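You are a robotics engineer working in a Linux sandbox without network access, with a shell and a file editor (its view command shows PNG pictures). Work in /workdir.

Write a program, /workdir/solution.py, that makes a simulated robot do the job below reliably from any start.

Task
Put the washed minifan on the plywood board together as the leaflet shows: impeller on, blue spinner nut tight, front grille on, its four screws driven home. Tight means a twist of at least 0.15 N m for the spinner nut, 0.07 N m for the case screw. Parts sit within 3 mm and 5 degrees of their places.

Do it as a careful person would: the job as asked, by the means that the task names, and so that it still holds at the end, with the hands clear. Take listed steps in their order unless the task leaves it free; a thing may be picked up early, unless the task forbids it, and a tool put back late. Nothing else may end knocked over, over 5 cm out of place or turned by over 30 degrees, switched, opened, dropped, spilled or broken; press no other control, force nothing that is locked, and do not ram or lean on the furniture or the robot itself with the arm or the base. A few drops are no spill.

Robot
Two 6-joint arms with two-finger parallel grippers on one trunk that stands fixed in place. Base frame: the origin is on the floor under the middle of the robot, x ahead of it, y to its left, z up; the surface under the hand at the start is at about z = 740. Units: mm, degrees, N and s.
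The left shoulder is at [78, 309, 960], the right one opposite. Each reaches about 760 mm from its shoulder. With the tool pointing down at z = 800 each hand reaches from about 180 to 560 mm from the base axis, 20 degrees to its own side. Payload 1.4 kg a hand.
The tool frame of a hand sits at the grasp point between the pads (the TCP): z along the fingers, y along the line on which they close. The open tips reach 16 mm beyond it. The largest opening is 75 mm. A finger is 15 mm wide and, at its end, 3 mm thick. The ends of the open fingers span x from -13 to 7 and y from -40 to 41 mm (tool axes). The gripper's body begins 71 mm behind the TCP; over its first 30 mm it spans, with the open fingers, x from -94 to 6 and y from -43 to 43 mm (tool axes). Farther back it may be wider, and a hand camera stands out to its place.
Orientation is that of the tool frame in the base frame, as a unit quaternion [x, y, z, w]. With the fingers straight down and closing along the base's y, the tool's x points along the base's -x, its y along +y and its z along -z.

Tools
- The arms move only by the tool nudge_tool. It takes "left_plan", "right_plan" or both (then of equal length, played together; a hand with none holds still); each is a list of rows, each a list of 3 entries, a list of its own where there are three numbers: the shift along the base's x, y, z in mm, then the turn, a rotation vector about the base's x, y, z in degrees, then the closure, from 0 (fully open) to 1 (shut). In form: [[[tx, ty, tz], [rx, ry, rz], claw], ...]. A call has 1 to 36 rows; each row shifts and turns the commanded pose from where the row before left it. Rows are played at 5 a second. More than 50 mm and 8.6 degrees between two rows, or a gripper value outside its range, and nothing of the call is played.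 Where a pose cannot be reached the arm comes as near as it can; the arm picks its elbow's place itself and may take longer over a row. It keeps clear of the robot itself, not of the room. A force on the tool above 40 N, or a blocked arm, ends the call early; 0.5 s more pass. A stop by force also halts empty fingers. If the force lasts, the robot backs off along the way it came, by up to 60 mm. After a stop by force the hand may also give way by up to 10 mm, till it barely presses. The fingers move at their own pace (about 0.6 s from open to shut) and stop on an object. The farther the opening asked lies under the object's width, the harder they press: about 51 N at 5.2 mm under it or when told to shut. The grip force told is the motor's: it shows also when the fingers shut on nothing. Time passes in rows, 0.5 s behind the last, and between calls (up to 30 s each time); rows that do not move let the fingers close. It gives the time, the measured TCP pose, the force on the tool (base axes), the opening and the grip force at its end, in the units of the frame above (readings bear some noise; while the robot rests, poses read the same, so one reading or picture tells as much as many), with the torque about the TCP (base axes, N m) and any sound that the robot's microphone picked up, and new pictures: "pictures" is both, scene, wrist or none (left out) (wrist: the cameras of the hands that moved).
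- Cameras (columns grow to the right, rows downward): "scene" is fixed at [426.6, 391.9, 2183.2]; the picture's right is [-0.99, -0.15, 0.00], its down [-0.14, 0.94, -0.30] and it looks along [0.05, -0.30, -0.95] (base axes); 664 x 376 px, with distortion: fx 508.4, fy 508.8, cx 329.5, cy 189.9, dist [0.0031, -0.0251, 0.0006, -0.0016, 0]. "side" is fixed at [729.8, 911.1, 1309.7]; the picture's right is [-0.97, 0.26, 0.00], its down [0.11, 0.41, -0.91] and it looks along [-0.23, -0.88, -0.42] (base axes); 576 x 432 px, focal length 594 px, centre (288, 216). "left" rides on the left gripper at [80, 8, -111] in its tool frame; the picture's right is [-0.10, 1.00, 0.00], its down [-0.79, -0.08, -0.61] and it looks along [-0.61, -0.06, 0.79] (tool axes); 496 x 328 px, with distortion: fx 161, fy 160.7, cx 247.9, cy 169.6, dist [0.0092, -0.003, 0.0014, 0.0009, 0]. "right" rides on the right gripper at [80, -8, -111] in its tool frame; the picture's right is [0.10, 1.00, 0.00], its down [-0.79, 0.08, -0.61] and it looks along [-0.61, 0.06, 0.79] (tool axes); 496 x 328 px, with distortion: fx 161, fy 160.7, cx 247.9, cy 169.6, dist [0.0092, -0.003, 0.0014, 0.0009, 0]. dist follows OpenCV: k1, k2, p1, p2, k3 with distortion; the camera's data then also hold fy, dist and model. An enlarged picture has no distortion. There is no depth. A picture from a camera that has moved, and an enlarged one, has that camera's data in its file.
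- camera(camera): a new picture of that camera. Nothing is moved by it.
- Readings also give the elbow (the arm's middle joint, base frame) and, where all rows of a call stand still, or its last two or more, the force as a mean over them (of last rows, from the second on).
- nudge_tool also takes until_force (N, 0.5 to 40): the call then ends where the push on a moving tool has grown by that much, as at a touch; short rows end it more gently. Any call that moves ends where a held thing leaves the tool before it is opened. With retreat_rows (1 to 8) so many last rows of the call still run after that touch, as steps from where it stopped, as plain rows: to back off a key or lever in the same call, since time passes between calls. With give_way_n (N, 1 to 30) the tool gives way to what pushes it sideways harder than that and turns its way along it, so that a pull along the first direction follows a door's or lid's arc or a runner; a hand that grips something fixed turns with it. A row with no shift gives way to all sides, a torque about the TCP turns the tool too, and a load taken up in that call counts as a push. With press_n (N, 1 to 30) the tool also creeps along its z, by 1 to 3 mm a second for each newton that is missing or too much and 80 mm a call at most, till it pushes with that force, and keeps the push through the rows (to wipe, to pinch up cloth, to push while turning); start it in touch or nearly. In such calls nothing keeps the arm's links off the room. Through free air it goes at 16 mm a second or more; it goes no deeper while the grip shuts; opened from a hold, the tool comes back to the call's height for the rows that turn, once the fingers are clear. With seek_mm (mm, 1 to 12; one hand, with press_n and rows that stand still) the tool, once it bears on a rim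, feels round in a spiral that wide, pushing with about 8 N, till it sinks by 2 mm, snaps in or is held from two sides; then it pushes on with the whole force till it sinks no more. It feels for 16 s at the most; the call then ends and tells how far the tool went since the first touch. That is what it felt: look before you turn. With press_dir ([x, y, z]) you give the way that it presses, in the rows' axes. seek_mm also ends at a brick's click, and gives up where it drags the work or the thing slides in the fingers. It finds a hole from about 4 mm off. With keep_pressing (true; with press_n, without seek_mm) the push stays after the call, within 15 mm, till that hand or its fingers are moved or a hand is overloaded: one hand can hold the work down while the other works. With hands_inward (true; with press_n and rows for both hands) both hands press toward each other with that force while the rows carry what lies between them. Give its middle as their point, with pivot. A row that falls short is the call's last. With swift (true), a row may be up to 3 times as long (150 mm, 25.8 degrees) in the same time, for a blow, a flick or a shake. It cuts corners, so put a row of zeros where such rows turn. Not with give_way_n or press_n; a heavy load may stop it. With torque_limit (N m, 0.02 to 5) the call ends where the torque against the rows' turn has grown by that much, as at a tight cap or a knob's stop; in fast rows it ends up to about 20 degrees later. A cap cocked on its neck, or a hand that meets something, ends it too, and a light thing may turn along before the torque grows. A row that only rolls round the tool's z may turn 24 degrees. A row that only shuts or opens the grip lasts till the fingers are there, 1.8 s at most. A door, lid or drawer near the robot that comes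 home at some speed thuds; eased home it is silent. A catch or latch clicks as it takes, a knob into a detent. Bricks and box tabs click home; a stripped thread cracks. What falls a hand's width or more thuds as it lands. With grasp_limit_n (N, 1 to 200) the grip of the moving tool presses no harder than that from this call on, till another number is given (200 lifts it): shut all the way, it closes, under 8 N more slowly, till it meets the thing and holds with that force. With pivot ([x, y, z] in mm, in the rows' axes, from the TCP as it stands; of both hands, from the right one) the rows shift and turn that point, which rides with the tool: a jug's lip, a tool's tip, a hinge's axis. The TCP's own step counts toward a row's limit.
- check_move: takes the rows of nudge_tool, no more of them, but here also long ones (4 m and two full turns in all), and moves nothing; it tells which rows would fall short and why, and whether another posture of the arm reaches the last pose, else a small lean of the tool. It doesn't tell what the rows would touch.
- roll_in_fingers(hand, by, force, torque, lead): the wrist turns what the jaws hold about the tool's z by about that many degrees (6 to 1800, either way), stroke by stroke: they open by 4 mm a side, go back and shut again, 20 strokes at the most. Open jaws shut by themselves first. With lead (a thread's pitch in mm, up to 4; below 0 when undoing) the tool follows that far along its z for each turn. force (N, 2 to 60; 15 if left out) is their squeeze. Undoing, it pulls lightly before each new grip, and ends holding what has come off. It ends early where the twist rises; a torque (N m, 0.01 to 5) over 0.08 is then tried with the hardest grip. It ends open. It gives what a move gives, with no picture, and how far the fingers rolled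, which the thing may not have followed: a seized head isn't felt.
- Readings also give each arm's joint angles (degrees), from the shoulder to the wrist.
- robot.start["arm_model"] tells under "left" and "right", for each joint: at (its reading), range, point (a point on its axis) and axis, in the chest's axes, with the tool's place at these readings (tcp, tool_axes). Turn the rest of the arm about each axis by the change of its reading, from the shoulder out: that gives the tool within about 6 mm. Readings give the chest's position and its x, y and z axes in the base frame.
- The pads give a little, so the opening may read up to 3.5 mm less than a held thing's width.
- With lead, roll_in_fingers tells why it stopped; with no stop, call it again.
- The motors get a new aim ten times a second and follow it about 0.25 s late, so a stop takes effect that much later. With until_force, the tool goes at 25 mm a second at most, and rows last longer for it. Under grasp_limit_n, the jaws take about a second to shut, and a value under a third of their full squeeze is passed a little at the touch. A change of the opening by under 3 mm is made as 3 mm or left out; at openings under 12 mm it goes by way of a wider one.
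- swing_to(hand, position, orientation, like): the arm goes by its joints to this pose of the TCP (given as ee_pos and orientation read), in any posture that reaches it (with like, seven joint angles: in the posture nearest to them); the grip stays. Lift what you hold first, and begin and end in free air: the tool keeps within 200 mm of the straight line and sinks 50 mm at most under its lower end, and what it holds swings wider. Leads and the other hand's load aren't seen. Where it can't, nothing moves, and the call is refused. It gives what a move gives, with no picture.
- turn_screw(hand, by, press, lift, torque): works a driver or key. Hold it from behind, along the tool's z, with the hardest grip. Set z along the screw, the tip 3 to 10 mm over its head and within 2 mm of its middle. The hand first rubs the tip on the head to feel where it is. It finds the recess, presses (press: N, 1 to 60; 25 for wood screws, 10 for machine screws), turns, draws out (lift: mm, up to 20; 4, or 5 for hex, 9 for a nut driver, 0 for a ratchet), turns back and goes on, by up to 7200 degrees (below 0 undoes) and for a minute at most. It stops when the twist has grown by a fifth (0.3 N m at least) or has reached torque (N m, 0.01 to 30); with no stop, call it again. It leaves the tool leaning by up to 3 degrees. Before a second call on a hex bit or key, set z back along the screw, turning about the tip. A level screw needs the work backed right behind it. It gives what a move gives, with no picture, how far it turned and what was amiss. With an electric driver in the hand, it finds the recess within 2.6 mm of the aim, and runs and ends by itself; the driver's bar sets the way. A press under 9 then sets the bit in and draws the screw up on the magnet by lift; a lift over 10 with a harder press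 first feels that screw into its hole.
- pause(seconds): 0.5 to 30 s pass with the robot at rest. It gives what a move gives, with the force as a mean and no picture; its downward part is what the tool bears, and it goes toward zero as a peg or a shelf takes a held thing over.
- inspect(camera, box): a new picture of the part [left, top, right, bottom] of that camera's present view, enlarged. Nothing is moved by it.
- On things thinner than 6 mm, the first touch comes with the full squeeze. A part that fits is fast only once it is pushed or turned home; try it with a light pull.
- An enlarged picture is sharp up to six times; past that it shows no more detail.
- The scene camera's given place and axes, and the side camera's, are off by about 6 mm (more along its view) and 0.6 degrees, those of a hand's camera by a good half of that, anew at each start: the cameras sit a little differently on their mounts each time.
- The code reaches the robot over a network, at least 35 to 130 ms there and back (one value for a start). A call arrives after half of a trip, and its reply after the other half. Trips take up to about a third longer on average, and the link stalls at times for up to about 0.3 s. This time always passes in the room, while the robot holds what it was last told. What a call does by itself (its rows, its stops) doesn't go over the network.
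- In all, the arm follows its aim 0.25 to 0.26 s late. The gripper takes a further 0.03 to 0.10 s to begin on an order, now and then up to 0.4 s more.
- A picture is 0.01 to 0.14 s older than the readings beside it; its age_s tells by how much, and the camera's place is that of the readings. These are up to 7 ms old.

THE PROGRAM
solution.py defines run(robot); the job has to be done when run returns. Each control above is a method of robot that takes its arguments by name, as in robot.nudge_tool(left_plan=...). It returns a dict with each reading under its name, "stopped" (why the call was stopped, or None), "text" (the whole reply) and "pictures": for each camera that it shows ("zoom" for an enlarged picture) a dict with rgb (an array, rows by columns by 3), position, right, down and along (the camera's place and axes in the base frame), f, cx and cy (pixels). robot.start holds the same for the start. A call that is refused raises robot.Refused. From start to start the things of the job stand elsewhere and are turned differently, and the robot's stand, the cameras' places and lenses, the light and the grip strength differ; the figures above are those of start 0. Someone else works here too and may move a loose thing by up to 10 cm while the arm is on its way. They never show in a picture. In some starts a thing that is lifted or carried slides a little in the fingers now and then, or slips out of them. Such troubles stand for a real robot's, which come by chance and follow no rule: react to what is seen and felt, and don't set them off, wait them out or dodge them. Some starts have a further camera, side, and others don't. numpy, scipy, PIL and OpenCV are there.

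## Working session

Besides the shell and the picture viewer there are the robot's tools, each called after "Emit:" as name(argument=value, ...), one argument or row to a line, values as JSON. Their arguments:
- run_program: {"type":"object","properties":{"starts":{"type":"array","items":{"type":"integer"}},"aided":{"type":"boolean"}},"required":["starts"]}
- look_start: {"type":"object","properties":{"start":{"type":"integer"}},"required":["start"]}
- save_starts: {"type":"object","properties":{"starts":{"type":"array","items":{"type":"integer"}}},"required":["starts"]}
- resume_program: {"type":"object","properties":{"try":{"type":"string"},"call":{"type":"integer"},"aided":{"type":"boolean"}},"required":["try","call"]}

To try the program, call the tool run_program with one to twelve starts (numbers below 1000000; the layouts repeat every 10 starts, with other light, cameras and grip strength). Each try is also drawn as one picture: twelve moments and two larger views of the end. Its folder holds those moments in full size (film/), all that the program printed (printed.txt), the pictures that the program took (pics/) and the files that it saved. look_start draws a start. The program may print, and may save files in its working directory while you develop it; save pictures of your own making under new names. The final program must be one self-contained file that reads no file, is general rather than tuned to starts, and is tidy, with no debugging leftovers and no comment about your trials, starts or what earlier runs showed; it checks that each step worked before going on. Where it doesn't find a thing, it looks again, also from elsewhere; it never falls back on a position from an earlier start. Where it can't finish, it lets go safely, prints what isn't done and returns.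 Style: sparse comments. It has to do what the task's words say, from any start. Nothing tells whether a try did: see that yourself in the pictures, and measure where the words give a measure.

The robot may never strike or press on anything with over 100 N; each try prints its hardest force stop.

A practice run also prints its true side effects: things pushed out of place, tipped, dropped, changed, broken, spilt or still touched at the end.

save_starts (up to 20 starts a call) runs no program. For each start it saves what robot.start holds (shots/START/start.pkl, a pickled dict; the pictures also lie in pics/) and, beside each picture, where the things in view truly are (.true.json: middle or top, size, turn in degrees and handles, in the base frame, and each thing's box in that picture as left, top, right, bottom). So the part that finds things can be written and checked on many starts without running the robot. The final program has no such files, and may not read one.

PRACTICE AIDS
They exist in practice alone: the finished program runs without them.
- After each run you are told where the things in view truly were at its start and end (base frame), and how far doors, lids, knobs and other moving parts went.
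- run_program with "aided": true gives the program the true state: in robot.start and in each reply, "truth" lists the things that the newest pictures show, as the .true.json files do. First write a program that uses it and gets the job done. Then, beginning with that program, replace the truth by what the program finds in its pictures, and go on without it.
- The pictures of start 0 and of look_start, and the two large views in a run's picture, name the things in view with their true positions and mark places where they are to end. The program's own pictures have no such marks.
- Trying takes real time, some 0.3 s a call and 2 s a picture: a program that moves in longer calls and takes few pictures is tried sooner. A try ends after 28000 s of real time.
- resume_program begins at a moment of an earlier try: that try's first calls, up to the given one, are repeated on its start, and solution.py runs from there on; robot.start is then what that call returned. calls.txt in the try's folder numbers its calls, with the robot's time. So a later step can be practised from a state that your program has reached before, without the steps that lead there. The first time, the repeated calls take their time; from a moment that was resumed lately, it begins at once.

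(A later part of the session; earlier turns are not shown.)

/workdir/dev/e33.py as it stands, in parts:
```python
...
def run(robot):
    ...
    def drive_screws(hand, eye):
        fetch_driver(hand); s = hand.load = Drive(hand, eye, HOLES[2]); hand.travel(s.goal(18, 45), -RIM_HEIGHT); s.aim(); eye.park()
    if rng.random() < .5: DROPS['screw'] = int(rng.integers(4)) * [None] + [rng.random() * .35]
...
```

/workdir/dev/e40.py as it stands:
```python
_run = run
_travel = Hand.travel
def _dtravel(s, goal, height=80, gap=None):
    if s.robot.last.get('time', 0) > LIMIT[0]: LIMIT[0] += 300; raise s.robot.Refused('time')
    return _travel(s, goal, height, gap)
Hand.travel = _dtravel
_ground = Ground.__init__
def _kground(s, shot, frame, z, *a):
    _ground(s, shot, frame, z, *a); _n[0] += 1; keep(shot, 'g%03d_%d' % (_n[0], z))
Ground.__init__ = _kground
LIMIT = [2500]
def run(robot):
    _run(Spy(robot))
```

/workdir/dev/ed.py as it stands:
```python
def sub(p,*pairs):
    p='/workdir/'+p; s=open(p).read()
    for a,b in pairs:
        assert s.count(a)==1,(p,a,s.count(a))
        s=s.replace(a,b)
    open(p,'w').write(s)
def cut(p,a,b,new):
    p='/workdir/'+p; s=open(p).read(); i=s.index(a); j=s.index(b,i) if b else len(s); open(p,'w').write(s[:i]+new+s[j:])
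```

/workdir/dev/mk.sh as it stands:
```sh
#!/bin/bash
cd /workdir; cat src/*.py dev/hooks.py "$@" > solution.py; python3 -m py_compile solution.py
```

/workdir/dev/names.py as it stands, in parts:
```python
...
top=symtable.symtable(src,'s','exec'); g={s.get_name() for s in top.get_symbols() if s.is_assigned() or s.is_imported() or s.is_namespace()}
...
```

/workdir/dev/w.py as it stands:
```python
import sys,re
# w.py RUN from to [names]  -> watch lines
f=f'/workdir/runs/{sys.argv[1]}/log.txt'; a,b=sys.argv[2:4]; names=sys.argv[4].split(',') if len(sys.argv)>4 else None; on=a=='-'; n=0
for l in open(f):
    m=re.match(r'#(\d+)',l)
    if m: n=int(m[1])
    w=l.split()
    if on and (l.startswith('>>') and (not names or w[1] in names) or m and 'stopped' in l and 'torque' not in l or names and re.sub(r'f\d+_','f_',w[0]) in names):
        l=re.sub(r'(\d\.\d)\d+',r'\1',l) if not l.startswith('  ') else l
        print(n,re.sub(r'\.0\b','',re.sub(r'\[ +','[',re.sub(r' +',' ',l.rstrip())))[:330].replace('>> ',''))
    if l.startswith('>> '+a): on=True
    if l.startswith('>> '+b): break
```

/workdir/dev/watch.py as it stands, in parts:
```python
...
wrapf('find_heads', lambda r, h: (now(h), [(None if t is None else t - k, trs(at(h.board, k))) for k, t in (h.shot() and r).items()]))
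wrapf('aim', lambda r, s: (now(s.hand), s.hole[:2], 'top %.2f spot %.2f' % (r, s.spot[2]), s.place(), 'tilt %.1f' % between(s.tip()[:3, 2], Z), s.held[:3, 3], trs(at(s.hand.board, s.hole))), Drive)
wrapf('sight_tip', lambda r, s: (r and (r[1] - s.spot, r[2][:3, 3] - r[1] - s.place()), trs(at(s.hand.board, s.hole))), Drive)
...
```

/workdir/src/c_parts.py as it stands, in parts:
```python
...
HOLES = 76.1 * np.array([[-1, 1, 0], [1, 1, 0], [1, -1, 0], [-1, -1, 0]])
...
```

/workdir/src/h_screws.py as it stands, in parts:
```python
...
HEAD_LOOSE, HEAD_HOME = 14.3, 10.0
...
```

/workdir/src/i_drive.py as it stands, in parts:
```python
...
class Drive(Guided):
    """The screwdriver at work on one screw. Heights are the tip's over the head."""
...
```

```bash
cd /workdir && python3 - <<'E'
exec(open('dev/ed.py').read())
sub('dev/watch.py', ("'top %.2f spot %.2f' % (r, s.spot[2])", "'top %.2f spot %.2f' % (s.top[2], s.spot[2])"))
sub('dev/e33.py', ("Drive(hand, eye, HOLES[2])", "Drive(hand, eye, HOLES[2], HEAD_LOOSE)"))
E
(OMP_NUM_THREADS=1 timeout 560 python3 dev/mock.py "range(10)" > /tmp/m1.txt 2>&1 &) ; OMP_NUM_THREADS=1 timeout 560 python3 dev/mock.py "range(10)" "slip=.15,catch=.1,blind=.03" > /tmp/m2.txt 2>&1; sleep 3; cat /tmp/m1.txt; echo; cat /tmp/m2.txt; python3 dev/names.py
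```

```text
== start 0
board in reach 40; impeller on 80; spinner nut tight 286; grille on 323; screws in 498; screws driven home 1814; left hand empty 1814; left hand clear 1815; right hand empty 1828; board back 1889; screwdriver back 1895; right hand clear 1899; 
  sim 1899 s, 1325 calls, 289 pics, cpu 34 board [-2.   0.5  0.   0.   0.  -0. ] driver [-0.  -2.  -0.4] [-41.0, -11.0, 0.0, -80.0, -8.5, -8.5, -8.5, -8.5]
== start 1
board in reach 38; impeller on 79; spinner nut tight 284; grille on 320; screws in 493; screws driven home 1809; left hand empty 1809; left hand clear 1810; right hand empty 1823; board back 1882; screwdriver back 1888; right hand clear 1892; 
  sim 1892 s, 1321 calls, 289 pics, cpu 33 board [-0.1 -0.1  0.   0.   0.   0.1] driver [-0.  -0.1 -0.2] [-41.0, -11.0, 0.0, -80.0, -8.5, -8.5, -8.5, -8.5]
== start 2
board in reach 41; impeller on 81; spinner nut tight 284; grille on 322; screws in 474; screws driven home 1831; left hand empty 1831; left hand clear 1832; right hand empty 1849; board back 1911; screwdriver back 1917; right hand clear 1920; 
  sim 1920 s, 1342 calls, 293 pics, cpu 33 board [-1.5  1.5  0.   0.   0.  -0. ] driver [-0.1 -1.5 -1.4] [-41.0, -11.0, 0.0, -80.0, -8.5, -8.5, -8.5, -8.5]
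== start 3
board in reach 48; impeller on 87; spinner nut tight 291; grille on 327; screws in 480; screws driven home 1832; left hand empty 1832; left hand clear 1834; right hand empty 1851; board back 1917; screwdriver back 1923; right hand clear 1927; 
  sim 1927 s, 1346 calls, 293 pics, cpu 33 board [ 0.1 -0.1  0.   0.   0.  -0. ] driver [0.  0.1 0.1] [-41.0, -11.0, 0.0, -80.0, -8.5, -8.5, -8.5, -8.5]
== start 4
board in reach 42; impeller on 83; spinner nut tight 288; grille on 324; screws in 495; screws driven home 1805; left hand empty 1805; left hand clear 1806; right hand empty 1820; board back 1880; screwdriver back 1887; right hand clear 1890; 
  sim 1890 s, 1323 calls, 289 pics, cpu 32 board [-1.9  0.9  0.   0.   0.   0. ] driver [-0.  -1.9 -1. ] [-41.0, -11.0, 0.0, -80.0, -8.5, -8.5, -8.5, -8.5]
== start 5
board in reach 40; impeller on 80; spinner nut tight 285; grille on 321; screws in 496; screws driven home 1812; left hand empty 1812; left hand clear 1813; right hand empty 1826; board back 1886; screwdriver back 1892; right hand clear 1896; 
  sim 1896 s, 1323 calls, 289 pics, cpu 32 board [-1.9  0.9  0.   0.   0.  -0. ] driver [-0.  -1.9 -0.9] [-41.0, -11.0, 0.0, -80.0, -8.5, -8.5, -8.5, -8.5]
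== start 6
board in reach 43; impeller on 81; spinner nut tight 286; grille on 321; screws in 478; screws driven home 1828; left hand empty 1828; left hand clear 1829; right hand empty 1846; board back 1911; screwdriver back 1916; right hand clear 1919; 
  sim 1919 s, 1344 calls, 293 pics, cpu 35 board [-1.5  1.3  0.   0.   0.  -0. ] driver [-0.1 -1.5 -1.2] [-41.0, -11.0, 0.0, -80.0, -8.5, -8.5, -8.5, -8.5]
== start 7
board in reach 41; impeller on 80; spinner nut tight 286; grille on 322; screws in 479; screws driven home 1830; left hand empty 1830; left hand clear 1832; right hand empty 1848; board back 1910; screwdriver back 1916; right hand clear 1919; 
  sim 1919 s, 1342 calls, 293 pics, cpu 37 board [-1.5  1.5  0.   0.   0.   0. ] driver [-0.1 -1.5 -1.5] [-41.0, -11.0, 0.0, -80.0, -8.5, -8.5, -8.5, -8.5]
== start 8
board in reach 40; impeller on 80; spinner nut tight 287; grille on 323; screws in 493; screws driven home 1808; left hand empty 1808; left hand clear 1809; right hand empty 1823; board back 1883; screwdriver back 1889; right hand clear 1892; 
  sim 1892 s, 1326 calls, 289 pics, cpu 37 board [-1.8  1.1  0.   0.   0.  -0. ] driver [-0.  -1.8 -1.1] [-41.0, -11.0, 0.0, -80.0, -8.5, -8.5, -8.5, -8.5]
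== start 9
board in reach 45; impeller on 84; spinner nut tight 289; grille on 325; screws in 482; screws driven home 1836; left hand empty 1836; left hand clear 1837; right hand empty 1854; board back 1919; screwdriver back 1925; right hand clear 1929; 
  sim 1929 s, 1345 calls, 293 pics, cpu 40 board [-0.1  0.1  0.   0.   0.  -0.1] driver [ 0.  -0.1  0.4] [-41.0, -11.0, 0.0, -80.0, -8.5, -8.5, -8.5, -8.5]

== start 0
board in reach 44; impeller on 111; spinner nut tight 320; grille on 356; screws in 540; screws driven home 1864; left hand empty 1864; left hand clear 1865; right hand empty 1878; board back 1939; screwdriver back 1945; right hand clear 1949; 
  sim 1949 s, 1372 calls, 309 pics, cpu 36 board [-2.   0.5  0.   0.   0.  -0. ] driver [-0.  -2.  -0.4] [-41.0, -11.0, 0.0, -80.0, -8.5, -8.5, -8.5, -8.5]
== start 1
board in reach 41; impeller on 90; spinner nut tight 319; grille on 355; screws in 553; screws driven home 1909; left hand empty 1909; left hand clear 1911; right hand empty 1924; board back 1983; screwdriver back 1989; right hand clear 1992; 
  sim 1992 s, 1405 calls, 317 pics, cpu 33 board [-0.1 -0.1  0.   0.   0.   0. ] driver [-0.  -0.1 -0.1] [-41.0, -11.0, 0.0, -80.0, -8.5, -8.5, -8.5, -8.5]
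== start 2
board in reach 41; impeller on 183; spinner nut tight 387; grille on 447; screws in 687; screws driven home 2055; left hand empty 2055; left hand clear 2056; right hand empty 2073; board back 2135; screwdriver back 2141; right hand clear 2144; 
  sim 2144 s, 1504 calls, 341 pics, cpu 36 board [-1.6  1.5  0.   0.   0.  -0. ] driver [-0.1 -1.6 -1.4] [-41.0, -11.0, 0.0, -80.0, -8.5, -8.5, -8.5, -8.5]
== start 3
board in reach 48; impeller on 87; spinner nut tight 289; grille on 324; screws in 576; screws driven home 1938; left hand empty 1938; left hand clear 1939; right hand empty 1956; board back 2022; screwdriver back 2028; right hand clear 2032; 
  sim 2032 s, 1425 calls, 321 pics, cpu 35 board [ 0.1 -0.1  0.   0.   0.  -0. ] driver [0.  0.1 0.1] [-41.0, -11.0, 0.0, -80.0, -8.5, -8.5, -8.5, -8.5]
== start 4
board in reach 42; impeller on 93; spinner nut tight 298; grille on 344; screws in 612; screws driven home 1937; left hand empty 1937; left hand clear 1939; right hand empty 1952; board back 2013; screwdriver back 2019; right hand clear 2023; 
  sim 2023 s, 1443 calls, 342 pics, cpu 35 board [-1.9  0.9  0.   0.   0.   0. ] driver [-0.  -1.9 -1. ] [-41.0, -11.0, 0.0, -80.0, -8.5, -8.5, -8.5, -8.5]
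== start 5
board in reach 40; impeller on 90; spinner nut tight 295; grille on 363; screws in 575; screws driven home 1919; left hand empty 1919; left hand clear 1920; right hand empty 1934; board back 2002; screwdriver back 2008; right hand clear 2011; 
  sim 2011 s, 1421 calls, 320 pics, cpu 35 board [-1.9  0.9  0.   0.   0.  -0. ] driver [-0.  -1.9 -0.8] [-41.0, -11.0, 0.0, -80.0, -8.5, -8.5, -8.5, -8.5]
== start 6
board in reach 43; impeller on 101; spinner nut tight 306; grille on 341; screws in 593; screws driven home 1955; left hand empty 1955; left hand clear 1957; right hand empty 1974; board back 2038; screwdriver back 2044; right hand clear 2047; 
  sim 2047 s, 1434 calls, 323 pics, cpu 37 board [-1.6  1.3  0.   0.   0.  -0. ] driver [-0.1 -1.6 -1.2] [-41.0, -11.0, 0.0, -80.0, -8.5, -8.5, -8.5, -8.5]
== start 7
board in reach 44; impeller on 93; spinner nut tight 315; grille on 361; screws in 600; screws driven home 2025; left hand empty 2025; left hand clear 2026; right hand empty 2041; board back 2104; screwdriver back 2110; right hand clear 2113; 
  sim 2113 s, 1507 calls, 342 pics, cpu 40 board [-1.5  1.5  0.   0.   0.   0. ] driver [-0.1 -1.5 -1.5] [-41.0, -11.0, 0.0, -80.0, -8.5, -8.5, -8.5, -8.5]
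== start 8
board in reach 40; impeller on 100; spinner nut tight 307; grille on 361; t782 Not done: screws in (1 of the screws could not be stood in the holes).
t782 Not done: screws driven home.
left hand empty 782; left hand clear 784; right hand empty 784; board back 805; screwdriver back 805; right hand clear 810; 
  sim 810 s, 660 calls, 221 pics, cpu 23 board [-1.8  1.1  0.   0.   0.  -0. ] driver [-0.  -1.8 -1.1] [-41.0, -11.0, 0.0, -80.0, -4.2, -4.2, -4.2, -84.6]
== start 9
board in reach 45; impeller on 114; spinner nut tight 328; grille on 364; screws in 822; screws driven home 2191; left hand empty 2191; left hand clear 2192; right hand empty 2209; board back 2274; screwdriver back 2280; right hand clear 2284; 
  sim 2284 s, 1665 calls, 386 pics, cpu 52 board [-0.1  0.   0.   0.   0.  -0.1] driver [ 0.  -0.1  0.4] [-41.0, -11.0, 0.0, -80.0, -8.5, -8.5, -8.5, -8.5]
unused local step in slopes
unused local zero in slopes
unused local g in lambda
unused local b in lambda
unused local g in lambda
unused local g in lambda
unused local gap in gripper_hulls
unused local ground in find_board
unused local radius in circle
unused local centre in patches
unused local doubt in search
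unused local shot in search
unused local place in upright_grip
unused local pose_at in arc
unused local proud in find_heads
unused local play in put_screws
longest line 134
```

```bash
cd /workdir && OMP_NUM_THREADS=1 timeout 560 python3 dev/mock.py "[8]" "slip=.15,catch=.1,blind=.03,verbose=True" 2>&1 | tail -70
```

```text
t470   t470 grasped screw [ 3.5  0.1 16.7]
t475   t475 fell screw None [100.  104.1 -84.6]
t490   t490 grasped screw [ 3.5  0.1 16.7]
t503   t503 fit grille 0.2 216
t538   t538 fit screw_over_ear 0.2 30
t548   t548 released screw hole [76.1 76.1 -4.2]
t559   t559 fit screw_in_holder 0.2 95
t562   t562 fit screw_in_holder 0.2 95
t566   t566 fit screw_in_holder 0.2 95
t569   t569 fit screw_in_holder 0.2 95
t573   t573 fit screw_in_holder 0.2 95
t576   t576 fit screw_in_holder 0.2 95
t580   t580 fit screw_in_holder 0.2 95
t583   t583 fit screw_in_holder 0.2 95
t590   t590 fit fallen_screw 0.2 49
t590   t590 fit fallen_screw 0.2 40
t594   t594 fit head_on_ear 0.2 80
t598   t598 fit head_on_ear 0.2 80
t603   t603 fit head_on_ear 0.2 80
t607   t607 fit head_on_ear 0.2 80
t612   t612 fit head_on_ear 0.2 81
t616   t616 fit screw_in_holder 0.2 95
t619   t619 fit screw_in_holder 0.2 95
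t623   t623 fit screw_in_holder 0.2 95
t626   t626 fit screw_in_holder 0.2 95
t629   t629 fit screw_in_holder 0.2 95
t633   t633 fit screw_in_holder 0.2 95
t636   t636 fit screw_in_holder 0.2 95
t640   t640 fit screw_in_holder 0.2 95
t646   t646 fit fallen_screw 0.2 49
t646   t646 fit fallen_screw 0.2 40
t651   t651 fit head_on_ear 0.2 80
t655   t655 fit head_on_ear 0.2 80
t660   t660 fit head_on_ear 0.2 80
t664   t664 fit head_on_ear 0.2 80
t668   t668 fit head_on_ear 0.2 81
t672   t672 fit screw_in_holder 0.2 95
t676   t676 fit screw_in_holder 0.2 95
t679   t679 fit screw_in_holder 0.2 95
t683   t683 fit screw_in_holder 0.2 95
t686   t686 fit screw_in_holder 0.2 95
t689   t689 fit screw_in_holder 0.2 95
t693   t693 fit screw_in_holder 0.2 95
t696   t696 fit screw_in_holder 0.2 95
t703   t703 fit fallen_screw 0.2 49
t703   t703 fit fallen_screw 0.2 40
t707   t707 fit head_on_ear 0.2 80
t712   t712 fit head_on_ear 0.2 80
t717   t717 fit head_on_ear 0.2 80
t720   t720 fit head_on_ear 0.2 80
t725   t725 fit head_on_ear 0.2 81
t729   t729 fit screw_in_holder 0.2 95
t732   t732 fit screw_in_holder 0.2 95
t736   t736 fit screw_in_holder 0.2 95
t739   t739 fit screw_in_holder 0.2 95
t743   t743 fit screw_in_holder 0.2 95
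t746   t746 fit screw_in_holder 0.2 95
t750   t750 fit screw_in_holder 0.2 95
t753   t753 fit screw_in_holder 0.2 95
t760   t760 fit fallen_screw 0.2 49
t760   t760 fit fallen_screw 0.2 40
t764   t764 fit head_on_ear 0.2 80
t769   t769 fit head_on_ear 0.2 80
t773   t773 fit head_on_ear 0.2 80
t777   t777 fit head_on_ear 0.2 80
t782   t782 fit head_on_ear 0.2 81
t782 Not done: screws in (1 of the screws could not be stood in the holes).
t782 Not done: screws driven home.
left hand empty 782; left hand clear 784; right hand empty 784; board back 805; screwdriver back 805; right hand clear 810; 
  sim 810 s, 660 calls, 221 pics, cpu 21 board [-1.8  1.1  0.   0.   0.  -0. ] driver [-0.  -1.8 -1.1] [-41.0, -11.0, 0.0, -80.0, -4.2, -4.2, -4.2, -84.6]
```

```bash
cd /workdir && ls runs | sed 's/_start.*//' | uniq -c | tail -15; for d in runs/0[23]*; do f=$(find $d -name log.txt | head -1); [ -n "$f" ] && n=$(grep -c "left the tool" $f) && [ "$n" -gt 0 ] && echo "$d $n: $(grep 'left the tool' $f | awk '{print $2,$3}' | tr '\n' ';')"; done; df -h /workdir | tail -1
```

```text
      1 024
     10 025
      1 026
      1 027
      1 028
      1 029
      1 030
      1 031
      6 032
     12 033
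     12 034
      1 035
      1 036
     12 037
     12 038
runs/020_start2 1: pick t95.2;
runs/023_start2 1: travel t227.5;
runs/033_start1 1: travel t345.1;
runs/033_start10 1: take t529.7;
runs/033_start13 1: slide_board t304.3;
runs/033_start2 1: travel t557.2;
runs/033_start8 1: travel t1273.9;
runs/034_start13 1: travel t326.8;
runs/034_start2 1: slide_board t894.9;
runs/034_start5 1: slide_board t40.7;
runs/037_start22 1: travel t698.4;
runs/038_start51 2: travel t1128.7;travel t2415.8;
/dev/vda        252G  8.5G   73G  11% /
```

```bash
cd /workdir && ls runs/038_start51 | head; python3 dev/w.py 038_start51 put_screws return_driver take lay search drive_screw aim strokes 2>/dev/null | cut -c1-230 | head -120
```

```text
calls.txt
f002_cage.pkl
f003_cage.pkl
f004_cage.pkl
f005_cage.pkl
f006_cage.pkl
f007_cage.pkl
f009_open_fingers.pkl
f010_cage.pkl
f011_cage.pkl
422 take t583 screwdriver True 32.9 [-158.3 1.4 -9]
446 take t614 screwdriver True 32.7 [140.5 0.7 73.6]
799 take t1126 screwdriver True 31.9 [137.5 -0.4 71.8]
800 #800 travel t1128.7 r at [162 -35.6 30.8] err [0. 0. 0.] [0. -0. -0.] F [2.2 1.2 0.1] M [-0, -0, 0] gap 0 43.8 stopped in row 7 (right hand): the held thing left the tool; the commanded pose is now the measured one stopped in 
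823 take t1157 screwdriver False 58 None
837 take t1178 screwdriver True 32.7 [138.3 0.2 70.4]
1109 take t1567 screwdriver True 32.9 [140.5 -0.8 66.3]
1412 take t2004 screwdriver True 32.9 [141.9 -0.9 65.8]
1701 take t2414 screwdriver True 32.9 [138 -0.8 67.4]
1702 #1702 travel t2415.8 r at [165.3 -54.3 16.7] err [0. 0. 0.] [0. 0. -0.] F [-0.8 -1.1 0.2] M [0, 0, 0] gap 0 42.4 stopped in row 5 (right hand): the held thing left the tool; the commanded pose is now the measured one stopped 
1728 take t2448 screwdriver True 32.9 [140.6 -0.5 67.3]
1772 take t2512 screwdriver True 32.9 [138.1 -0.2 67.9]
1808 take t2547 screwdriver True 32.7 [-156.5 0.1 13.6]
```

```bash
cd /workdir && sed -i 's/LIMIT = \[2500\]/LIMIT = [2750]/' dev/e40.py && dev/mk.sh dev/watch.py dev/e40.py && mkdir -p old/src_039 && cp src/*.py old/src_039/
```

```text
(no output)
```

Emit:
run_program(
  starts=[41,51,45,2,13,22,60,64,66,67,68,69],
  aided=true,
)

```text
start 41: the program ran to its end; ended at 2025 s after 1468 calls; force stops 0; side effects: none; picture: runs/039_start41/film.png
truly, at the start (base frame, mm): fan impeller middle [491.0, -222.0, 769.0], turned -138.0 degrees; front grille middle [784.0, 140.0, 773.0], turned -138.0 degrees; spinner nut middle [580.0, 155.0, 763.0], turned 47.0 degrees; case screw middle [417.0, -87.0, 773.0], turned -138.0 degrees; case screw middle [384.0, -49.0, 773.0], turned -138.0 degrees; case screw middle [384.0, -117.0, 773.0], turned -138.0 degrees; case screw middle [350.0, -79.0, 773.0], turned -138.0 degrees; cross screwdriver middle [355.0, -242.0, 769.0], turned -48.0 degrees; motor cage middle [603.0, -33.0, 797.0], turned -138.0 degrees; fan board middle [598.0, -26.0, 780.0], turned -138.0 degrees; perfume box middle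 [146.0, -462.0, 758.0], turned -141.0 degrees
truly, at the end (base frame, mm): fan impeller middle [603.0, -22.0, 815.0], turned -110.0 degrees; front grille middle [603.0, -23.0, 853.0], turned -137.0 degrees; spinner nut middle [603.0, -23.0, 839.0], turned 55.0 degrees; case screw middle [607.0, 85.0, 842.0], turned 147.0 degrees; case screw middle [598.0, -130.0, 842.0], turned 177.0 degrees; case screw middle [495.0, -18.0, 842.0], turned 146.0 degrees; hair oil box middle [203.0, -526.0, 757.0], turned -136.0 degrees; serum box middle [260.0, -589.0, 755.0], turned -135.0 degrees; perfume box middle [146.0, -462.0, 758.0], turned -141.0 degrees; cross screwdriver middle [364.0, -246.0, 769.0], turned -47.0 degrees; mascara box middle [316.0, -652.0, 751.0], turned -133.0 degrees; night cream box middle [113.0, -605.0, 760.0], turned -131.0 degrees; powder box middle [170.0, -669.0, 751.0], turned -144.0 degrees; soap box middle [57.0, -542.0, 754.0], turned -134.0 degrees; lipstick box middle [227.0, -732.0, 752.0], turned -142.0 degrees
Done: board in reach.
Done: impeller on.
Done: spinner nut tight.
Done: grille on.
Done: screws in.
Done: screws driven home.
Done: left hand empty.
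Done: left hand clear.
Done: right hand empty.
Done: board back.
Done: screwdriver back.
Done: right hand clear.

start 51: the program ran to its end; ended at 2458 s after 1739 calls; force stops 0; side effects: none; picture: runs/039_start51/film.png
truly, at the start (base frame, mm): fan impeller middle [491.0, -222.0, 769.0], turned -138.0 degrees; front grille middle [784.0, 140.0, 773.0], turned -138.0 degrees; spinner nut middle [580.0, 155.0, 763.0], turned 47.0 degrees; case screw middle [384.0, -49.0, 773.0], turned -138.0 degrees; case screw middle [384.0, -117.0, 773.0], turned -138.0 degrees; case screw middle [350.0, -79.0, 773.0], turned -138.0 degrees; cross screwdriver middle [355.0, -242.0, 769.0], turned -48.0 degrees; motor cage middle [603.0, -33.0, 797.0], turned -138.0 degrees; fan board middle [598.0, -26.0, 780.0], turned -138.0 degrees; perfume box middle [146.0, -462.0, 758.0], turned -141.0 degrees
truly, at the end (base frame, mm): fan impeller middle [609.0, -22.0, 815.0], turned 166.0 degrees; front grille middle [609.0, -21.0, 853.0], turned -138.0 degrees; spinner nut middle [608.0, -21.0, 839.0], turned 64.0 degrees; case screw middle [614.0, 86.0, 842.0], turned 167.0 degrees; case screw middle [603.0, -129.0, 842.0], turned 150.0 degrees; case screw middle [501.0, -16.0, 842.0], turned 133.0 degrees; hair oil box middle [203.0, -526.0, 757.0], turned -136.0 degrees; serum box middle [260.0, -589.0, 755.0], turned -135.0 degrees; perfume box middle [146.0, -462.0, 758.0], turned -141.0 degrees; cross screwdriver middle [357.0, -252.0, 769.0], turned -47.0 degrees; mascara box middle [316.0, -652.0, 751.0], turned -133.0 degrees; night cream box middle [113.0, -605.0, 760.0], turned -131.0 degrees; powder box middle [170.0, -669.0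, 751.0], turned -144.0 degrees; soap box middle [57.0, -542.0, 754.0], turned -134.0 degrees; lipstick box middle [227.0, -732.0, 752.0], turned -142.0 degrees
Done: board in reach.
Done: impeller on.
Done: spinner nut tight.
Done: grille on.
Done: screws in.
Done: screws driven home.
Done: left hand empty.
Done: left hand clear.
Done: right hand empty.
Done: board back.
Done: screwdriver back.
Done: right hand clear.

start 45: the program ran to its end; ended at 2436 s after 1724 calls; force stops 0; side effects: none; picture: runs/039_start45/film.png
truly, at the start (base frame, mm): fan impeller middle [497.0, -250.0, 769.0], turned -139.0 degrees; front grille middle [771.0, 85.0, 773.0], turned -140.0 degrees; spinner nut middle [611.0, 130.0, 763.0], turned -139.0 degrees; case screw middle [392.0, -76.0, 773.0], turned -139.0 degrees; case screw middle [391.0, -143.0, 773.0], turned -139.0 degrees; case screw middle [358.0, -105.0, 773.0], turned -139.0 degrees; cross screwdriver middle [361.0, -268.0, 769.0], turned -49.0 degrees; perfume box middle [149.0, -485.0, 758.0], turned -142.0 degrees; motor cage middle [612.0, -62.0, 797.0], turned -139.0 degrees; fan board middle [607.0, -56.0, 780.0], turned -139.0 degrees; hair oil box middle [204.0, -549.0, 757.0], turned -137.0 degrees
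truly, at the end (base frame, mm): fan impeller middle [616.0, -51.0, 815.0], turned -116.0 degrees; front grille middle [617.0, -51.0, 853.0], turned -139.0 degrees; spinner nut middle [616.0, -51.0, 839.0], turned -122.0 degrees; case screw middle [623.0, 57.0, 842.0], turned 143.0 degrees; case screw middle [609.0, -158.0, 842.0], turned 168.0 degrees; case screw middle [509.0, -44.0, 842.0], turned 134.0 degrees; hair oil box middle [204.0, -549.0, 757.0], turned -137.0 degrees; perfume box middle [149.0, -485.0, 758.0], turned -142.0 degrees; serum box middle [260.0, -613.0, 755.0], turned -136.0 degrees; cross screwdriver middle [373.0, -266.0, 769.0], turned -48.0 degrees; mascara box middle [316.0, -678.0, 751.0], turned -134.0 degrees; night cream box middle [114.0, -628.0, 760.0], turned -132.0 degrees; soap box middle [58.0, -563.0, 754.0], turned -135.0 degrees; powder box middle [169.0, -692.0, 751.0], turned -145.0 degrees; lipstick box middle [225.0, -756.0, 752.0], turned -143.0 degrees
Done: board in reach.
Done: impeller on.
Done: spinner nut tight.
Done: grille on.
Done: screws in.
Done: screws driven home.
Done: left hand empty.
Done: left hand clear.
Done: right hand empty.
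Done: board back.
Done: screwdriver back.
Done: right hand clear.

start 2: the program ran to its end; ended at 923 s after 792 calls; force stops 0; side effects: none; picture: runs/039_start2/film.png
truly, at the start (base frame, mm): fan impeller middle [661.0, -109.0, 769.0], turned -76.0 degrees; front grille middle [480.0, 321.0, 773.0], turned -76.0 degrees; spinner nut middle [377.0, 149.0, 763.0], turned -9.0 degrees; case screw middle [458.0, -122.0, 773.0], turned -76.0 degrees; case screw middle [517.0, -154.0, 773.0], turned -76.0 degrees; case screw middle [469.0, -166.0, 773.0], turned -76.0 degrees; cross screwdriver middle [615.0, -238.0, 769.0], turned 14.0 degrees; motor cage middle [547.0, 80.0, 797.0], turned -76.0 degrees; fan board middle [539.0, 78.0, 780.0], turned -76.0 degrees
truly, at the end (base frame, mm): fan impeller middle [541.0, 77.0, 815.0], turned -50.0 degrees; front grille middle [541.0, 77.0, 854.0], turned -76.0 degrees; spinner nut middle [541.0, 77.0, 839.0], turned 13.0 degrees; case screw middle [596.0, 170.0, 846.0], turned -62.0 degrees; case screw middle [448.0, 132.0, 846.0], turned -52.0 degrees; case screw middle [633.0, 22.0, 846.0], turned -60.0 degrees; case screw middle [526.0, -73.0, 763.0], turned -57.0 degrees; cross screwdriver middle [623.0, -236.0, 769.0], turned 16.0 degrees
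Done: board in reach.
Done: impeller on.
Done: spinner nut tight.
Done: grille on.
Not done: screws in (1 of the screws could not be stood in the holes).
Not done: screws driven home.
Done: left hand empty.
Done: left hand clear.
Done: right hand empty.
Done: board back.
Done: screwdriver back.
Done: right hand clear.

start 13: the program ran to its end; ended at 2324 s after 1592 calls; force stops 0; side effects: none; picture: runs/039_start13/film.png
truly, at the start (base frame, mm): fan impeller middle [656.0, -107.0, 769.0], turned -95.0 degrees; front grille middle [625.0, 358.0, 773.0], turned -95.0 degrees; spinner nut middle [477.0, 247.0, 763.0], turned -95.0 degrees; case screw middle [510.0, -57.0, 773.0], turned -95.0 degrees; case screw middle [460.0, -53.0, 773.0], turned -95.0 degrees; case screw middle [506.0, -102.0, 773.0], turned -95.0 degrees; case screw middle [456.0, -97.0, 773.0], turned -95.0 degrees; perfume box middle [566.0, -517.0, 758.0], turned -98.0 degrees; soap box middle [555.0, -636.0, 754.0], turned -91.0 degrees; cross screwdriver middle [570.0, -214.0, 769.0], turned -5.0 degrees
truly, at the end (base frame, mm): fan impeller middle [610.0, 122.0, 815.0], turned -63.0 degrees; front grille middle [610.0, 122.0, 853.0], turned -95.0 degrees; spinner nut middle [610.0, 122.0, 839.0], turned -64.0 degrees; case screw middle [528.0, 53.0, 842.0], turned -136.0 degrees; perfume box middle [566.0, -517.0, 758.0], turned -98.0 degrees; soap box middle [555.0, -636.0, 754.0], turned -91.0 degrees; hair oil box middle [651.0, -525.0, 757.0], turned -93.0 degrees; cross screwdriver middle [586.0, -200.0, 769.0], turned -4.0 degrees
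Done: board in reach.
Done: impeller on.
Done: spinner nut tight.
Done: grille on.
Done: screws in.
Done: screws driven home.
Done: left hand empty.
Done: left hand clear.
Done: right hand empty.
Done: board back.
Done: screwdriver back.
Done: right hand clear.

start 22: the program ran to its end; ended at 2032 s after 1486 calls; force stops 0; side effects: none; picture: runs/039_start22/film.png
truly, at the start (base frame, mm): fan impeller middle [661.0, -109.0, 769.0], turned -76.0 degrees; front grille middle [480.0, 321.0, 773.0], turned -76.0 degrees; spinner nut middle [377.0, 149.0, 763.0], turned -9.0 degrees; case screw middle [507.0, -110.0, 773.0], turned -76.0 degrees; case screw middle [458.0, -122.0, 773.0], turned -76.0 degrees; case screw middle [517.0, -154.0, 773.0], turned -76.0 degrees; case screw middle [469.0, -166.0, 773.0], turned -76.0 degrees; motor cage middle [547.0, 80.0, 797.0], turned -76.0 degrees; fan board middle [539.0, 78.0, 780.0], turned -76.0 degrees; cross screwdriver middle [615.0, -238.0, 769.0], turned 14.0 degrees
truly, at the end (base frame, mm): fan impeller middle [542.0, 73.0, 815.0], turned -92.0 degrees; front grille middle [542.0, 73.0, 853.0], turned -76.0 degrees; spinner nut middle [542.0, 73.0, 839.0], turned -16.0 degrees; case screw middle [597.0, 165.0, 842.0], turned -121.0 degrees; case screw middle [450.0, 128.0, 842.0], turned -112.0 degrees; case screw middle [634.0, 18.0, 842.0], turned -135.0 degrees; case screw middle [487.0, -19.0, 842.0], turned -124.0 degrees; cross screwdriver middle [624.0, -239.0, 762.0], turned 13.0 degrees
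Done: board in reach.
Done: impeller on.
Done: spinner nut tight.
Done: grille on.
Done: screws in.
Done: screws driven home.
Done: left hand empty.
Done: left hand clear.
Done: right hand empty.
Done: board back.
Done: screwdriver back.
Done: right hand clear.

start 60: the program ran to its end; ended at 2207 s after 1527 calls; force stops 0; side effects: none; picture: runs/039_start60/film.png
truly, at the start (base frame, mm): fan impeller middle [490.0, -245.0, 769.0], turned -139.0 degrees; front grille middle [790.0, 112.0, 773.0], turned -139.0 degrees; spinner nut middle [606.0, 134.0, 763.0], turned -139.0 degrees; case screw middle [386.0, -70.0, 773.0], turned -139.0 degrees; case screw middle [384.0, -138.0, 773.0], turned -139.0 degrees; case screw middle [352.0, -100.0, 773.0], turned -139.0 degrees; cross screwdriver middle [353.0, -263.0, 769.0], turned -49.0 degrees; motor cage middle [606.0, -58.0, 797.0], turned -139.0 degrees; fan board middle [600.0, -51.0, 780.0], turned -139.0 degrees; perfume box middle [140.0, -479.0, 758.0], turned -142.0 degrees
truly, at the end (base frame, mm): fan impeller middle [611.0, -44.0, 815.0], turned -115.0 degrees; front grille middle [611.0, -44.0, 853.0], turned -140.0 degrees; spinner nut middle [611.0, -43.0, 839.0], turned -125.0 degrees; case screw middle [619.0, 64.0, 842.0], turned 137.0 degrees; case screw middle [602.0, -150.0, 842.0], turned 147.0 degrees; case screw middle [504.0, -35.0, 842.0], turned 117.0 degrees; hair oil box middle [196.0, -543.0, 757.0], turned -137.0 degrees; serum box middle [251.0, -608.0, 755.0], turned -136.0 degrees; perfume box middle [140.0, -479.0, 758.0], turned -142.0 degrees; cross screwdriver middle [363.0, -254.0, 769.0], turned -49.0 degrees; mascara box middle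 [307.0, -672.0, 751.0], turned -134.0 degrees; night cream box middle [105.0, -621.0, 760.0], turned -132.0 degrees; powder box middle [160.0, -686.0, 751.0], turned -145.0 degrees; lipstick box middle [215.0, -750.0, 752.0], turned -143.0 degrees
Done: board in reach.
Done: impeller on.
Done: spinner nut tight.
Done: grille on.
Done: screws in.
Done: screws driven home.
Done: left hand empty.
Done: left hand clear.
Done: right hand empty.
Done: board back.
Done: screwdriver back.
Done: right hand clear.

start 64: the program ran to its end; ended at 2399 s after 1754 calls; force stops 1, the hardest at 44 N; side effects: none; picture: runs/039_start64/film.png
truly, at the start (base frame, mm): fan impeller middle [525.0, -180.0, 769.0], turned -135.0 degrees; front grille middle [796.0, 199.0, 773.0], turned -135.0 degrees; spinner nut middle [618.0, 223.0, 763.0], turned -77.0 degrees; case screw middle [443.0, -50.0, 773.0], turned -135.0 degrees; case screw middle [407.0, -14.0, 773.0], turned -135.0 degrees; case screw middle [411.0, -82.0, 773.0], turned -135.0 degrees; case screw middle [376.0, -46.0, 773.0], turned -135.0 degrees; cross screwdriver middle [390.0, -209.0, 769.0], turned -45.0 degrees; perfume box middle [195.0, -441.0, 758.0], turned -138.0 degrees; motor cage middle [626.0, 16.0, 797.0], turned -135.0 degrees; hair oil box middle [255.0, -501.0, 757.0], turned -133.0 degrees; fan board middle [620.0, 22.0, 780.0], turned -135.0 degrees
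truly, at the end (base frame, mm): fan impeller middle [626.0, 30.0, 815.0], turned -114.0 degrees; front grille middle [626.0, 29.0, 853.0], turned -134.0 degrees; spinner nut middle [626.0, 29.0, 839.0], turned -64.0 degrees; case screw middle [627.0, -78.0, 842.0], turned 156.0 degrees; case screw middle [518.0, 28.0, 842.0], turned 139.0 degrees; hair oil box middle [255.0, -501.0, 757.0], turned -133.0 degrees; serum box middle [316.0, -560.0, 755.0], turned -132.0 degrees; perfume box middle [195.0, -441.0, 758.0], turned -138.0 degrees; mascara box middle [376.0, -620.0, 751.0], turned -130.0 degrees; night cream box middle [171.0, -586.0, 760.0], turned -128.0 degrees; powder box middle [231.0, -646.0, 751.0], turned -141.0 degrees; soap box middle [111.0, -526.0, 754.0], turned -131.0 degrees; cross screwdriver middle [396.0, -204.0, 769.0], turned -45.0 degrees; lipstick box middle [291.0, -706.0, 752.0], turned -139.0 degrees; brown carton left wall middle [69.0, -724.0, 749.0], turned to 2.0 degrees (shut 90.0, open 0.0)
truly, parts that move: brown carton left wall turns from 90 (shut) to 0 (open) degrees: 2 at the start, 2 to 2 on the way, 2 at the end
Done: board in reach.
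Done: impeller on.
Done: spinner nut tight.
Done: grille on.
Done: screws in.
Done: screws driven home.
Done: left hand empty.
Done: left hand clear.
Done: right hand empty.
Done: board back.
Done: screwdriver back.
Done: right hand clear.

start 66: the program ran to its end; ended at 1955 s after 1422 calls; force stops 0; side effects: none; picture: runs/039_start66/film.png
truly, at the start (base frame, mm): fan impeller middle [627.0, -197.0, 769.0], turned -105.0 degrees; front grille middle [671.0, 267.0, 773.0], turned -105.0 degrees; spinner nut middle [507.0, 181.0, 763.0], turned -105.0 degrees; perfume box middle [472.0, -587.0, 758.0], turned -108.0 degrees; soap box middle [442.0, -703.0, 754.0], turned -101.0 degrees; cross screwdriver middle [525.0, -289.0, 769.0], turned -15.0 degrees; hair oil box middle [554.0, -609.0, 757.0], turned -103.0 degrees; night cream box middle [524.0, -725.0, 760.0], turned -98.0 degrees
truly, at the end (base frame, mm): fan impeller middle [607.0, 28.0, 815.0], turned -151.0 degrees; front grille middle [607.0, 29.0, 853.0], turned -104.0 degrees; spinner nut middle [607.0, 29.0, 839.0], turned -80.0 degrees; case screw middle [516.0, -27.0, 842.0], turned -158.0 degrees; perfume box middle [472.0, -587.0, 758.0], turned -108.0 degrees; cross screwdriver middle [530.0, -288.0, 769.0], turned -14.0 degrees; hair oil box middle [554.0, -609.0, 757.0], turned -103.0 degrees; soap box middle [442.0, -703.0, 754.0], turned -101.0 degrees; night cream box middle [524.0, -725.0, 760.0], turned -98.0 degrees; serum box middle [637.0, -631.0, 755.0], turned -102.0 degrees
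Done: board in reach.
Done: impeller on.
Done: spinner nut tight.
Done: grille on.
Done: screws in.
Done: screws driven home.
Done: left hand empty.
Done: left hand clear.
Done: right hand empty.
Done: board back.
Done: screwdriver back.
Done: right hand clear.

start 67: the program ran to its end; ended at 2052 s after 1471 calls; force stops 0; side effects: none; picture: runs/039_start67/film.png
truly, at the start (base frame, mm): fan impeller middle [614.0, -230.0, 769.0], turned -101.0 degrees; front grille middle [630.0, 236.0, 773.0], turned -101.0 degrees; spinner nut middle [465.0, 151.0, 763.0], turned -26.0 degrees; case screw middle [474.0, -167.0, 773.0], turned -101.0 degrees; case screw middle [425.0, -157.0, 773.0], turned -101.0 degrees; case screw middle [465.0, -211.0, 773.0], turned -101.0 degrees; case screw middle [416.0, -201.0, 773.0], turned -101.0 degrees; cross screwdriver middle [518.0, -328.0, 769.0], turned -11.0 degrees; motor cage middle [590.0, -11.0, 797.0], turned -101.0 degrees; fan board middle [581.0, -9.0, 780.0], turned -101.0 degrees
truly, at the end (base frame, mm): fan impeller middle [582.0, -6.0, 815.0], turned -71.0 degrees; front grille middle [582.0, -6.0, 853.0], turned -101.0 degrees; spinner nut middle [582.0, -6.0, 839.0], turned -1.0 degrees; case screw middle [522.0, 83.0, 842.0], turned -129.0 degrees; case screw middle [642.0, -95.0, 842.0], turned -148.0 degrees; case screw middle [493.0, -66.0, 842.0], turned -143.0 degrees; cross screwdriver middle [524.0, -327.0, 769.0], turned -10.0 degrees; perfume box middle [484.0, -629.0, 758.0], turned -104.0 degrees; hair oil box middle [567.0, -646.0, 757.0], turned -99.0 degrees; soap box middle [461.0, -747.0, 754.0], turned -97.0 degrees
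Done: board in reach.
Done: impeller on.
Done: spinner nut tight.
Done: grille on.
Done: screws in.
Done: screws driven home.
Done: left hand empty.
Done: left hand clear.
Done: right hand empty.
Done: board back.
Done: screwdriver back.
Done: right hand clear.

start 68: the program ran to its end; ended at 2238 s after 1601 calls; force stops 0; side effects: none; picture: runs/039_start68/film.png
truly, at the start (base frame, mm): fan impeller middle [494.0, -202.0, 769.0], turned -137.0 degrees; front grille middle [806.0, 162.0, 773.0], turned -61.0 degrees; spinner nut middle [596.0, 181.0, 763.0], turned -137.0 degrees; case screw middle [418.0, -68.0, 773.0], turned -137.0 degrees; case screw middle [384.0, -32.0, 773.0], turned -137.0 degrees; case screw middle [385.0, -99.0, 773.0], turned -137.0 degrees; case screw middle [351.0, -62.0, 773.0], turned -137.0 degrees; cross screwdriver middle [359.0, -225.0, 769.0], turned -47.0 degrees; motor cage middle [603.0, -11.0, 797.0], turned -137.0 degrees; fan board middle [598.0, -4.0, 780.0], turned -137.0 degrees; perfume box middle [155.0, -449.0, 758.0], turned -140.0 degrees
truly, at the end (base frame, mm): fan impeller middle [608.0, 2.0, 815.0], turned 127.0 degrees; front grille middle [609.0, 2.0, 853.0], turned -47.0 degrees; spinner nut middle [608.0, 2.0, 839.0], turned -160.0 degrees; case screw middle [605.0, -105.0, 842.0], turned 170.0 degrees; case screw middle [501.0, 6.0, 842.0], turned 139.0 degrees; hair oil box middle [212.0, -511.0, 757.0], turned -135.0 degrees; serum box middle [270.0, -573.0, 755.0], turned -134.0 degrees; perfume box middle [155.0, -449.0, 758.0], turned -140.0 degrees; mascara box middle [328.0, -636.0, 751.0], turned -132.0 degrees; cross screwdriver middle [371.0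, -222.0, 769.0], turned -46.0 degrees; night cream box middle [124.0, -593.0, 760.0], turned -130.0 degrees; powder box middle [182.0, -655.0, 751.0], turned -143.0 degrees; lipstick box middle [240.0, -717.0, 752.0], turned -141.0 degrees
Done: board in reach.
Done: impeller on.
Done: spinner nut tight.
Done: grille on.
Done: screws in.
Done: screws driven home.
Done: left hand empty.
Done: left hand clear.
Done: right hand empty.
Done: board back.
Done: screwdriver back.
Done: right hand clear.

start 69: the program ran to its end; ended at 2328 s after 1688 calls; force stops 0; side effects: none; picture: runs/039_start69/film.png
truly, at the start (base frame, mm): fan impeller middle [668.0, -205.0, 769.0], turned -99.0 degrees; front grille middle [664.0, 261.0, 773.0], turned -99.0 degrees; spinner nut middle [510.0, 159.0, 763.0], turned -99.0 degrees; case screw middle [525.0, -147.0, 773.0], turned -99.0 degrees; case screw middle [518.0, -192.0, 773.0], turned -99.0 degrees; perfume box middle [554.0, -609.0, 758.0], turned -102.0 degrees; cross screwdriver middle [576.0, -307.0, 769.0], turned -9.0 degrees
truly, at the end (base frame, mm): fan impeller middle [635.0, 15.0, 815.0], turned 177.0 degrees; front grille middle [635.0, 16.0, 853.0], turned -100.0 degrees; spinner nut middle [635.0, 15.0, 839.0], turned -75.0 degrees; case screw middle [547.0, -47.0, 842.0], turned -139.0 degrees; cross screwdriver middle [581.0, -302.0, 769.0], turned -10.0 degrees; perfume box middle [554.0, -609.0, 758.0], turned -102.0 degrees; soap box middle [535.0, -728.0, 754.0], turned -95.0 degrees; hair oil box middle [638.0, -622.0, 757.0], turned -97.0 degrees
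Done: board in reach.
Done: impeller on.
Done: spinner nut tight.
Done: grille on.
Done: screws in.
Done: screws driven home.
Done: left hand empty.
Done: left hand clear.
Done: right hand empty.
Done: board back.
Done: screwdriver back.
Done: right hand clear.
```

```bash
cd /workdir; cat dev/w.py; python3 dev/w.py 039_start2 put_grille return_driver take lay search stand_screw set_in find_heads 2>/dev/null | cut -c1-260 | head -90
```

```text
import sys,re
# w.py RUN from to [names]  -> watch lines
f=f'/workdir/runs/{sys.argv[1]}/log.txt'; a,b=sys.argv[2:4]; names=sys.argv[4].split(',') if len(sys.argv)>4 else None; on=a=='-'; n=0
for l in open(f):
    m=re.match(r'#(\d+)',l)
    if m: n=int(m[1])
    w=l.split()
    if on and (l.startswith('>>') and (not names or w[1] in names) or m and 'stopped' in l and 'torque' not in l or names and re.sub(r'f\d+_','f_',w[0]) in names):
        l=re.sub(r'(\d\.\d)\d+',r'\1',l) if not l.startswith('  ') else l
        print(n,re.sub(r'\.0\b','',re.sub(r'\[ +','[',re.sub(r' +',' ',l.rstrip())))[:330].replace('>> ',''))
    if l.startswith('>> '+a): on=True
    if l.startswith('>> '+b): break
269 take t411 screw True 7.7 [12.2 0 26]
311 take t460 screw True 7.8 [9.6 -0 27. ]
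338 take t497 screw True 7.7 [8.3 0 27.7]
370 take t534 screw True 7.8 [9.2 0 28.4]
372 #372 travel t536.2 r at [120.1 -83.9 67] err [0. 0. 0.] [-0. 0. 0.] F [-1.5 -0.6 -1.6] M [0, -0, 0] gap 0 45.3 stopped in row 7 (right hand): the held thing left the tool; the commanded pose is now the measured one stopped in row 7 (right hand): the held t
380 take t544 screw False 23 None
383 take t547 screw False 23 None
394 take t558 screw False 21.9 None
396 take t561 screw False 21.9 None
399 take t564 screw False 21.9 None
402 take t568 screw False 21.9 None
405 take t571 screw False 21.9 None
408 take t574 screw False 21.9 None
480 take t634 screw False 21.8 None
483 take t637 screw False 21.8 None
486 take t641 screw False 21.8 None
489 take t644 screw False 21.8 None
492 take t647 screw False 21.8 None
495 take t650 screw False 21.8 None
498 take t654 screw False 21.8 None
501 take t657 screw False 21.8 None
573 take t717 screw False 21.8 None
576 take t720 screw False 21.8 None
579 take t724 screw False 21.8 None
582 take t727 screw False 21.8 None
585 take t730 screw False 21.8 None
588 take t734 screw False 21.8 None
600 take t745 screw False 21.9 None
602 take t748 screw False 21.9 None
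671 take t802 screw False 22.3 None
682 take t812 screw False 21.9 None
684 take t816 screw False 21.9 None
687 take t819 screw False 21.9 None
690 take t822 screw False 21.9 None
693 take t825 screw False 21.9 None
696 take t829 screw False 21.9 None
699 take t832 screw False 21.9 None
```

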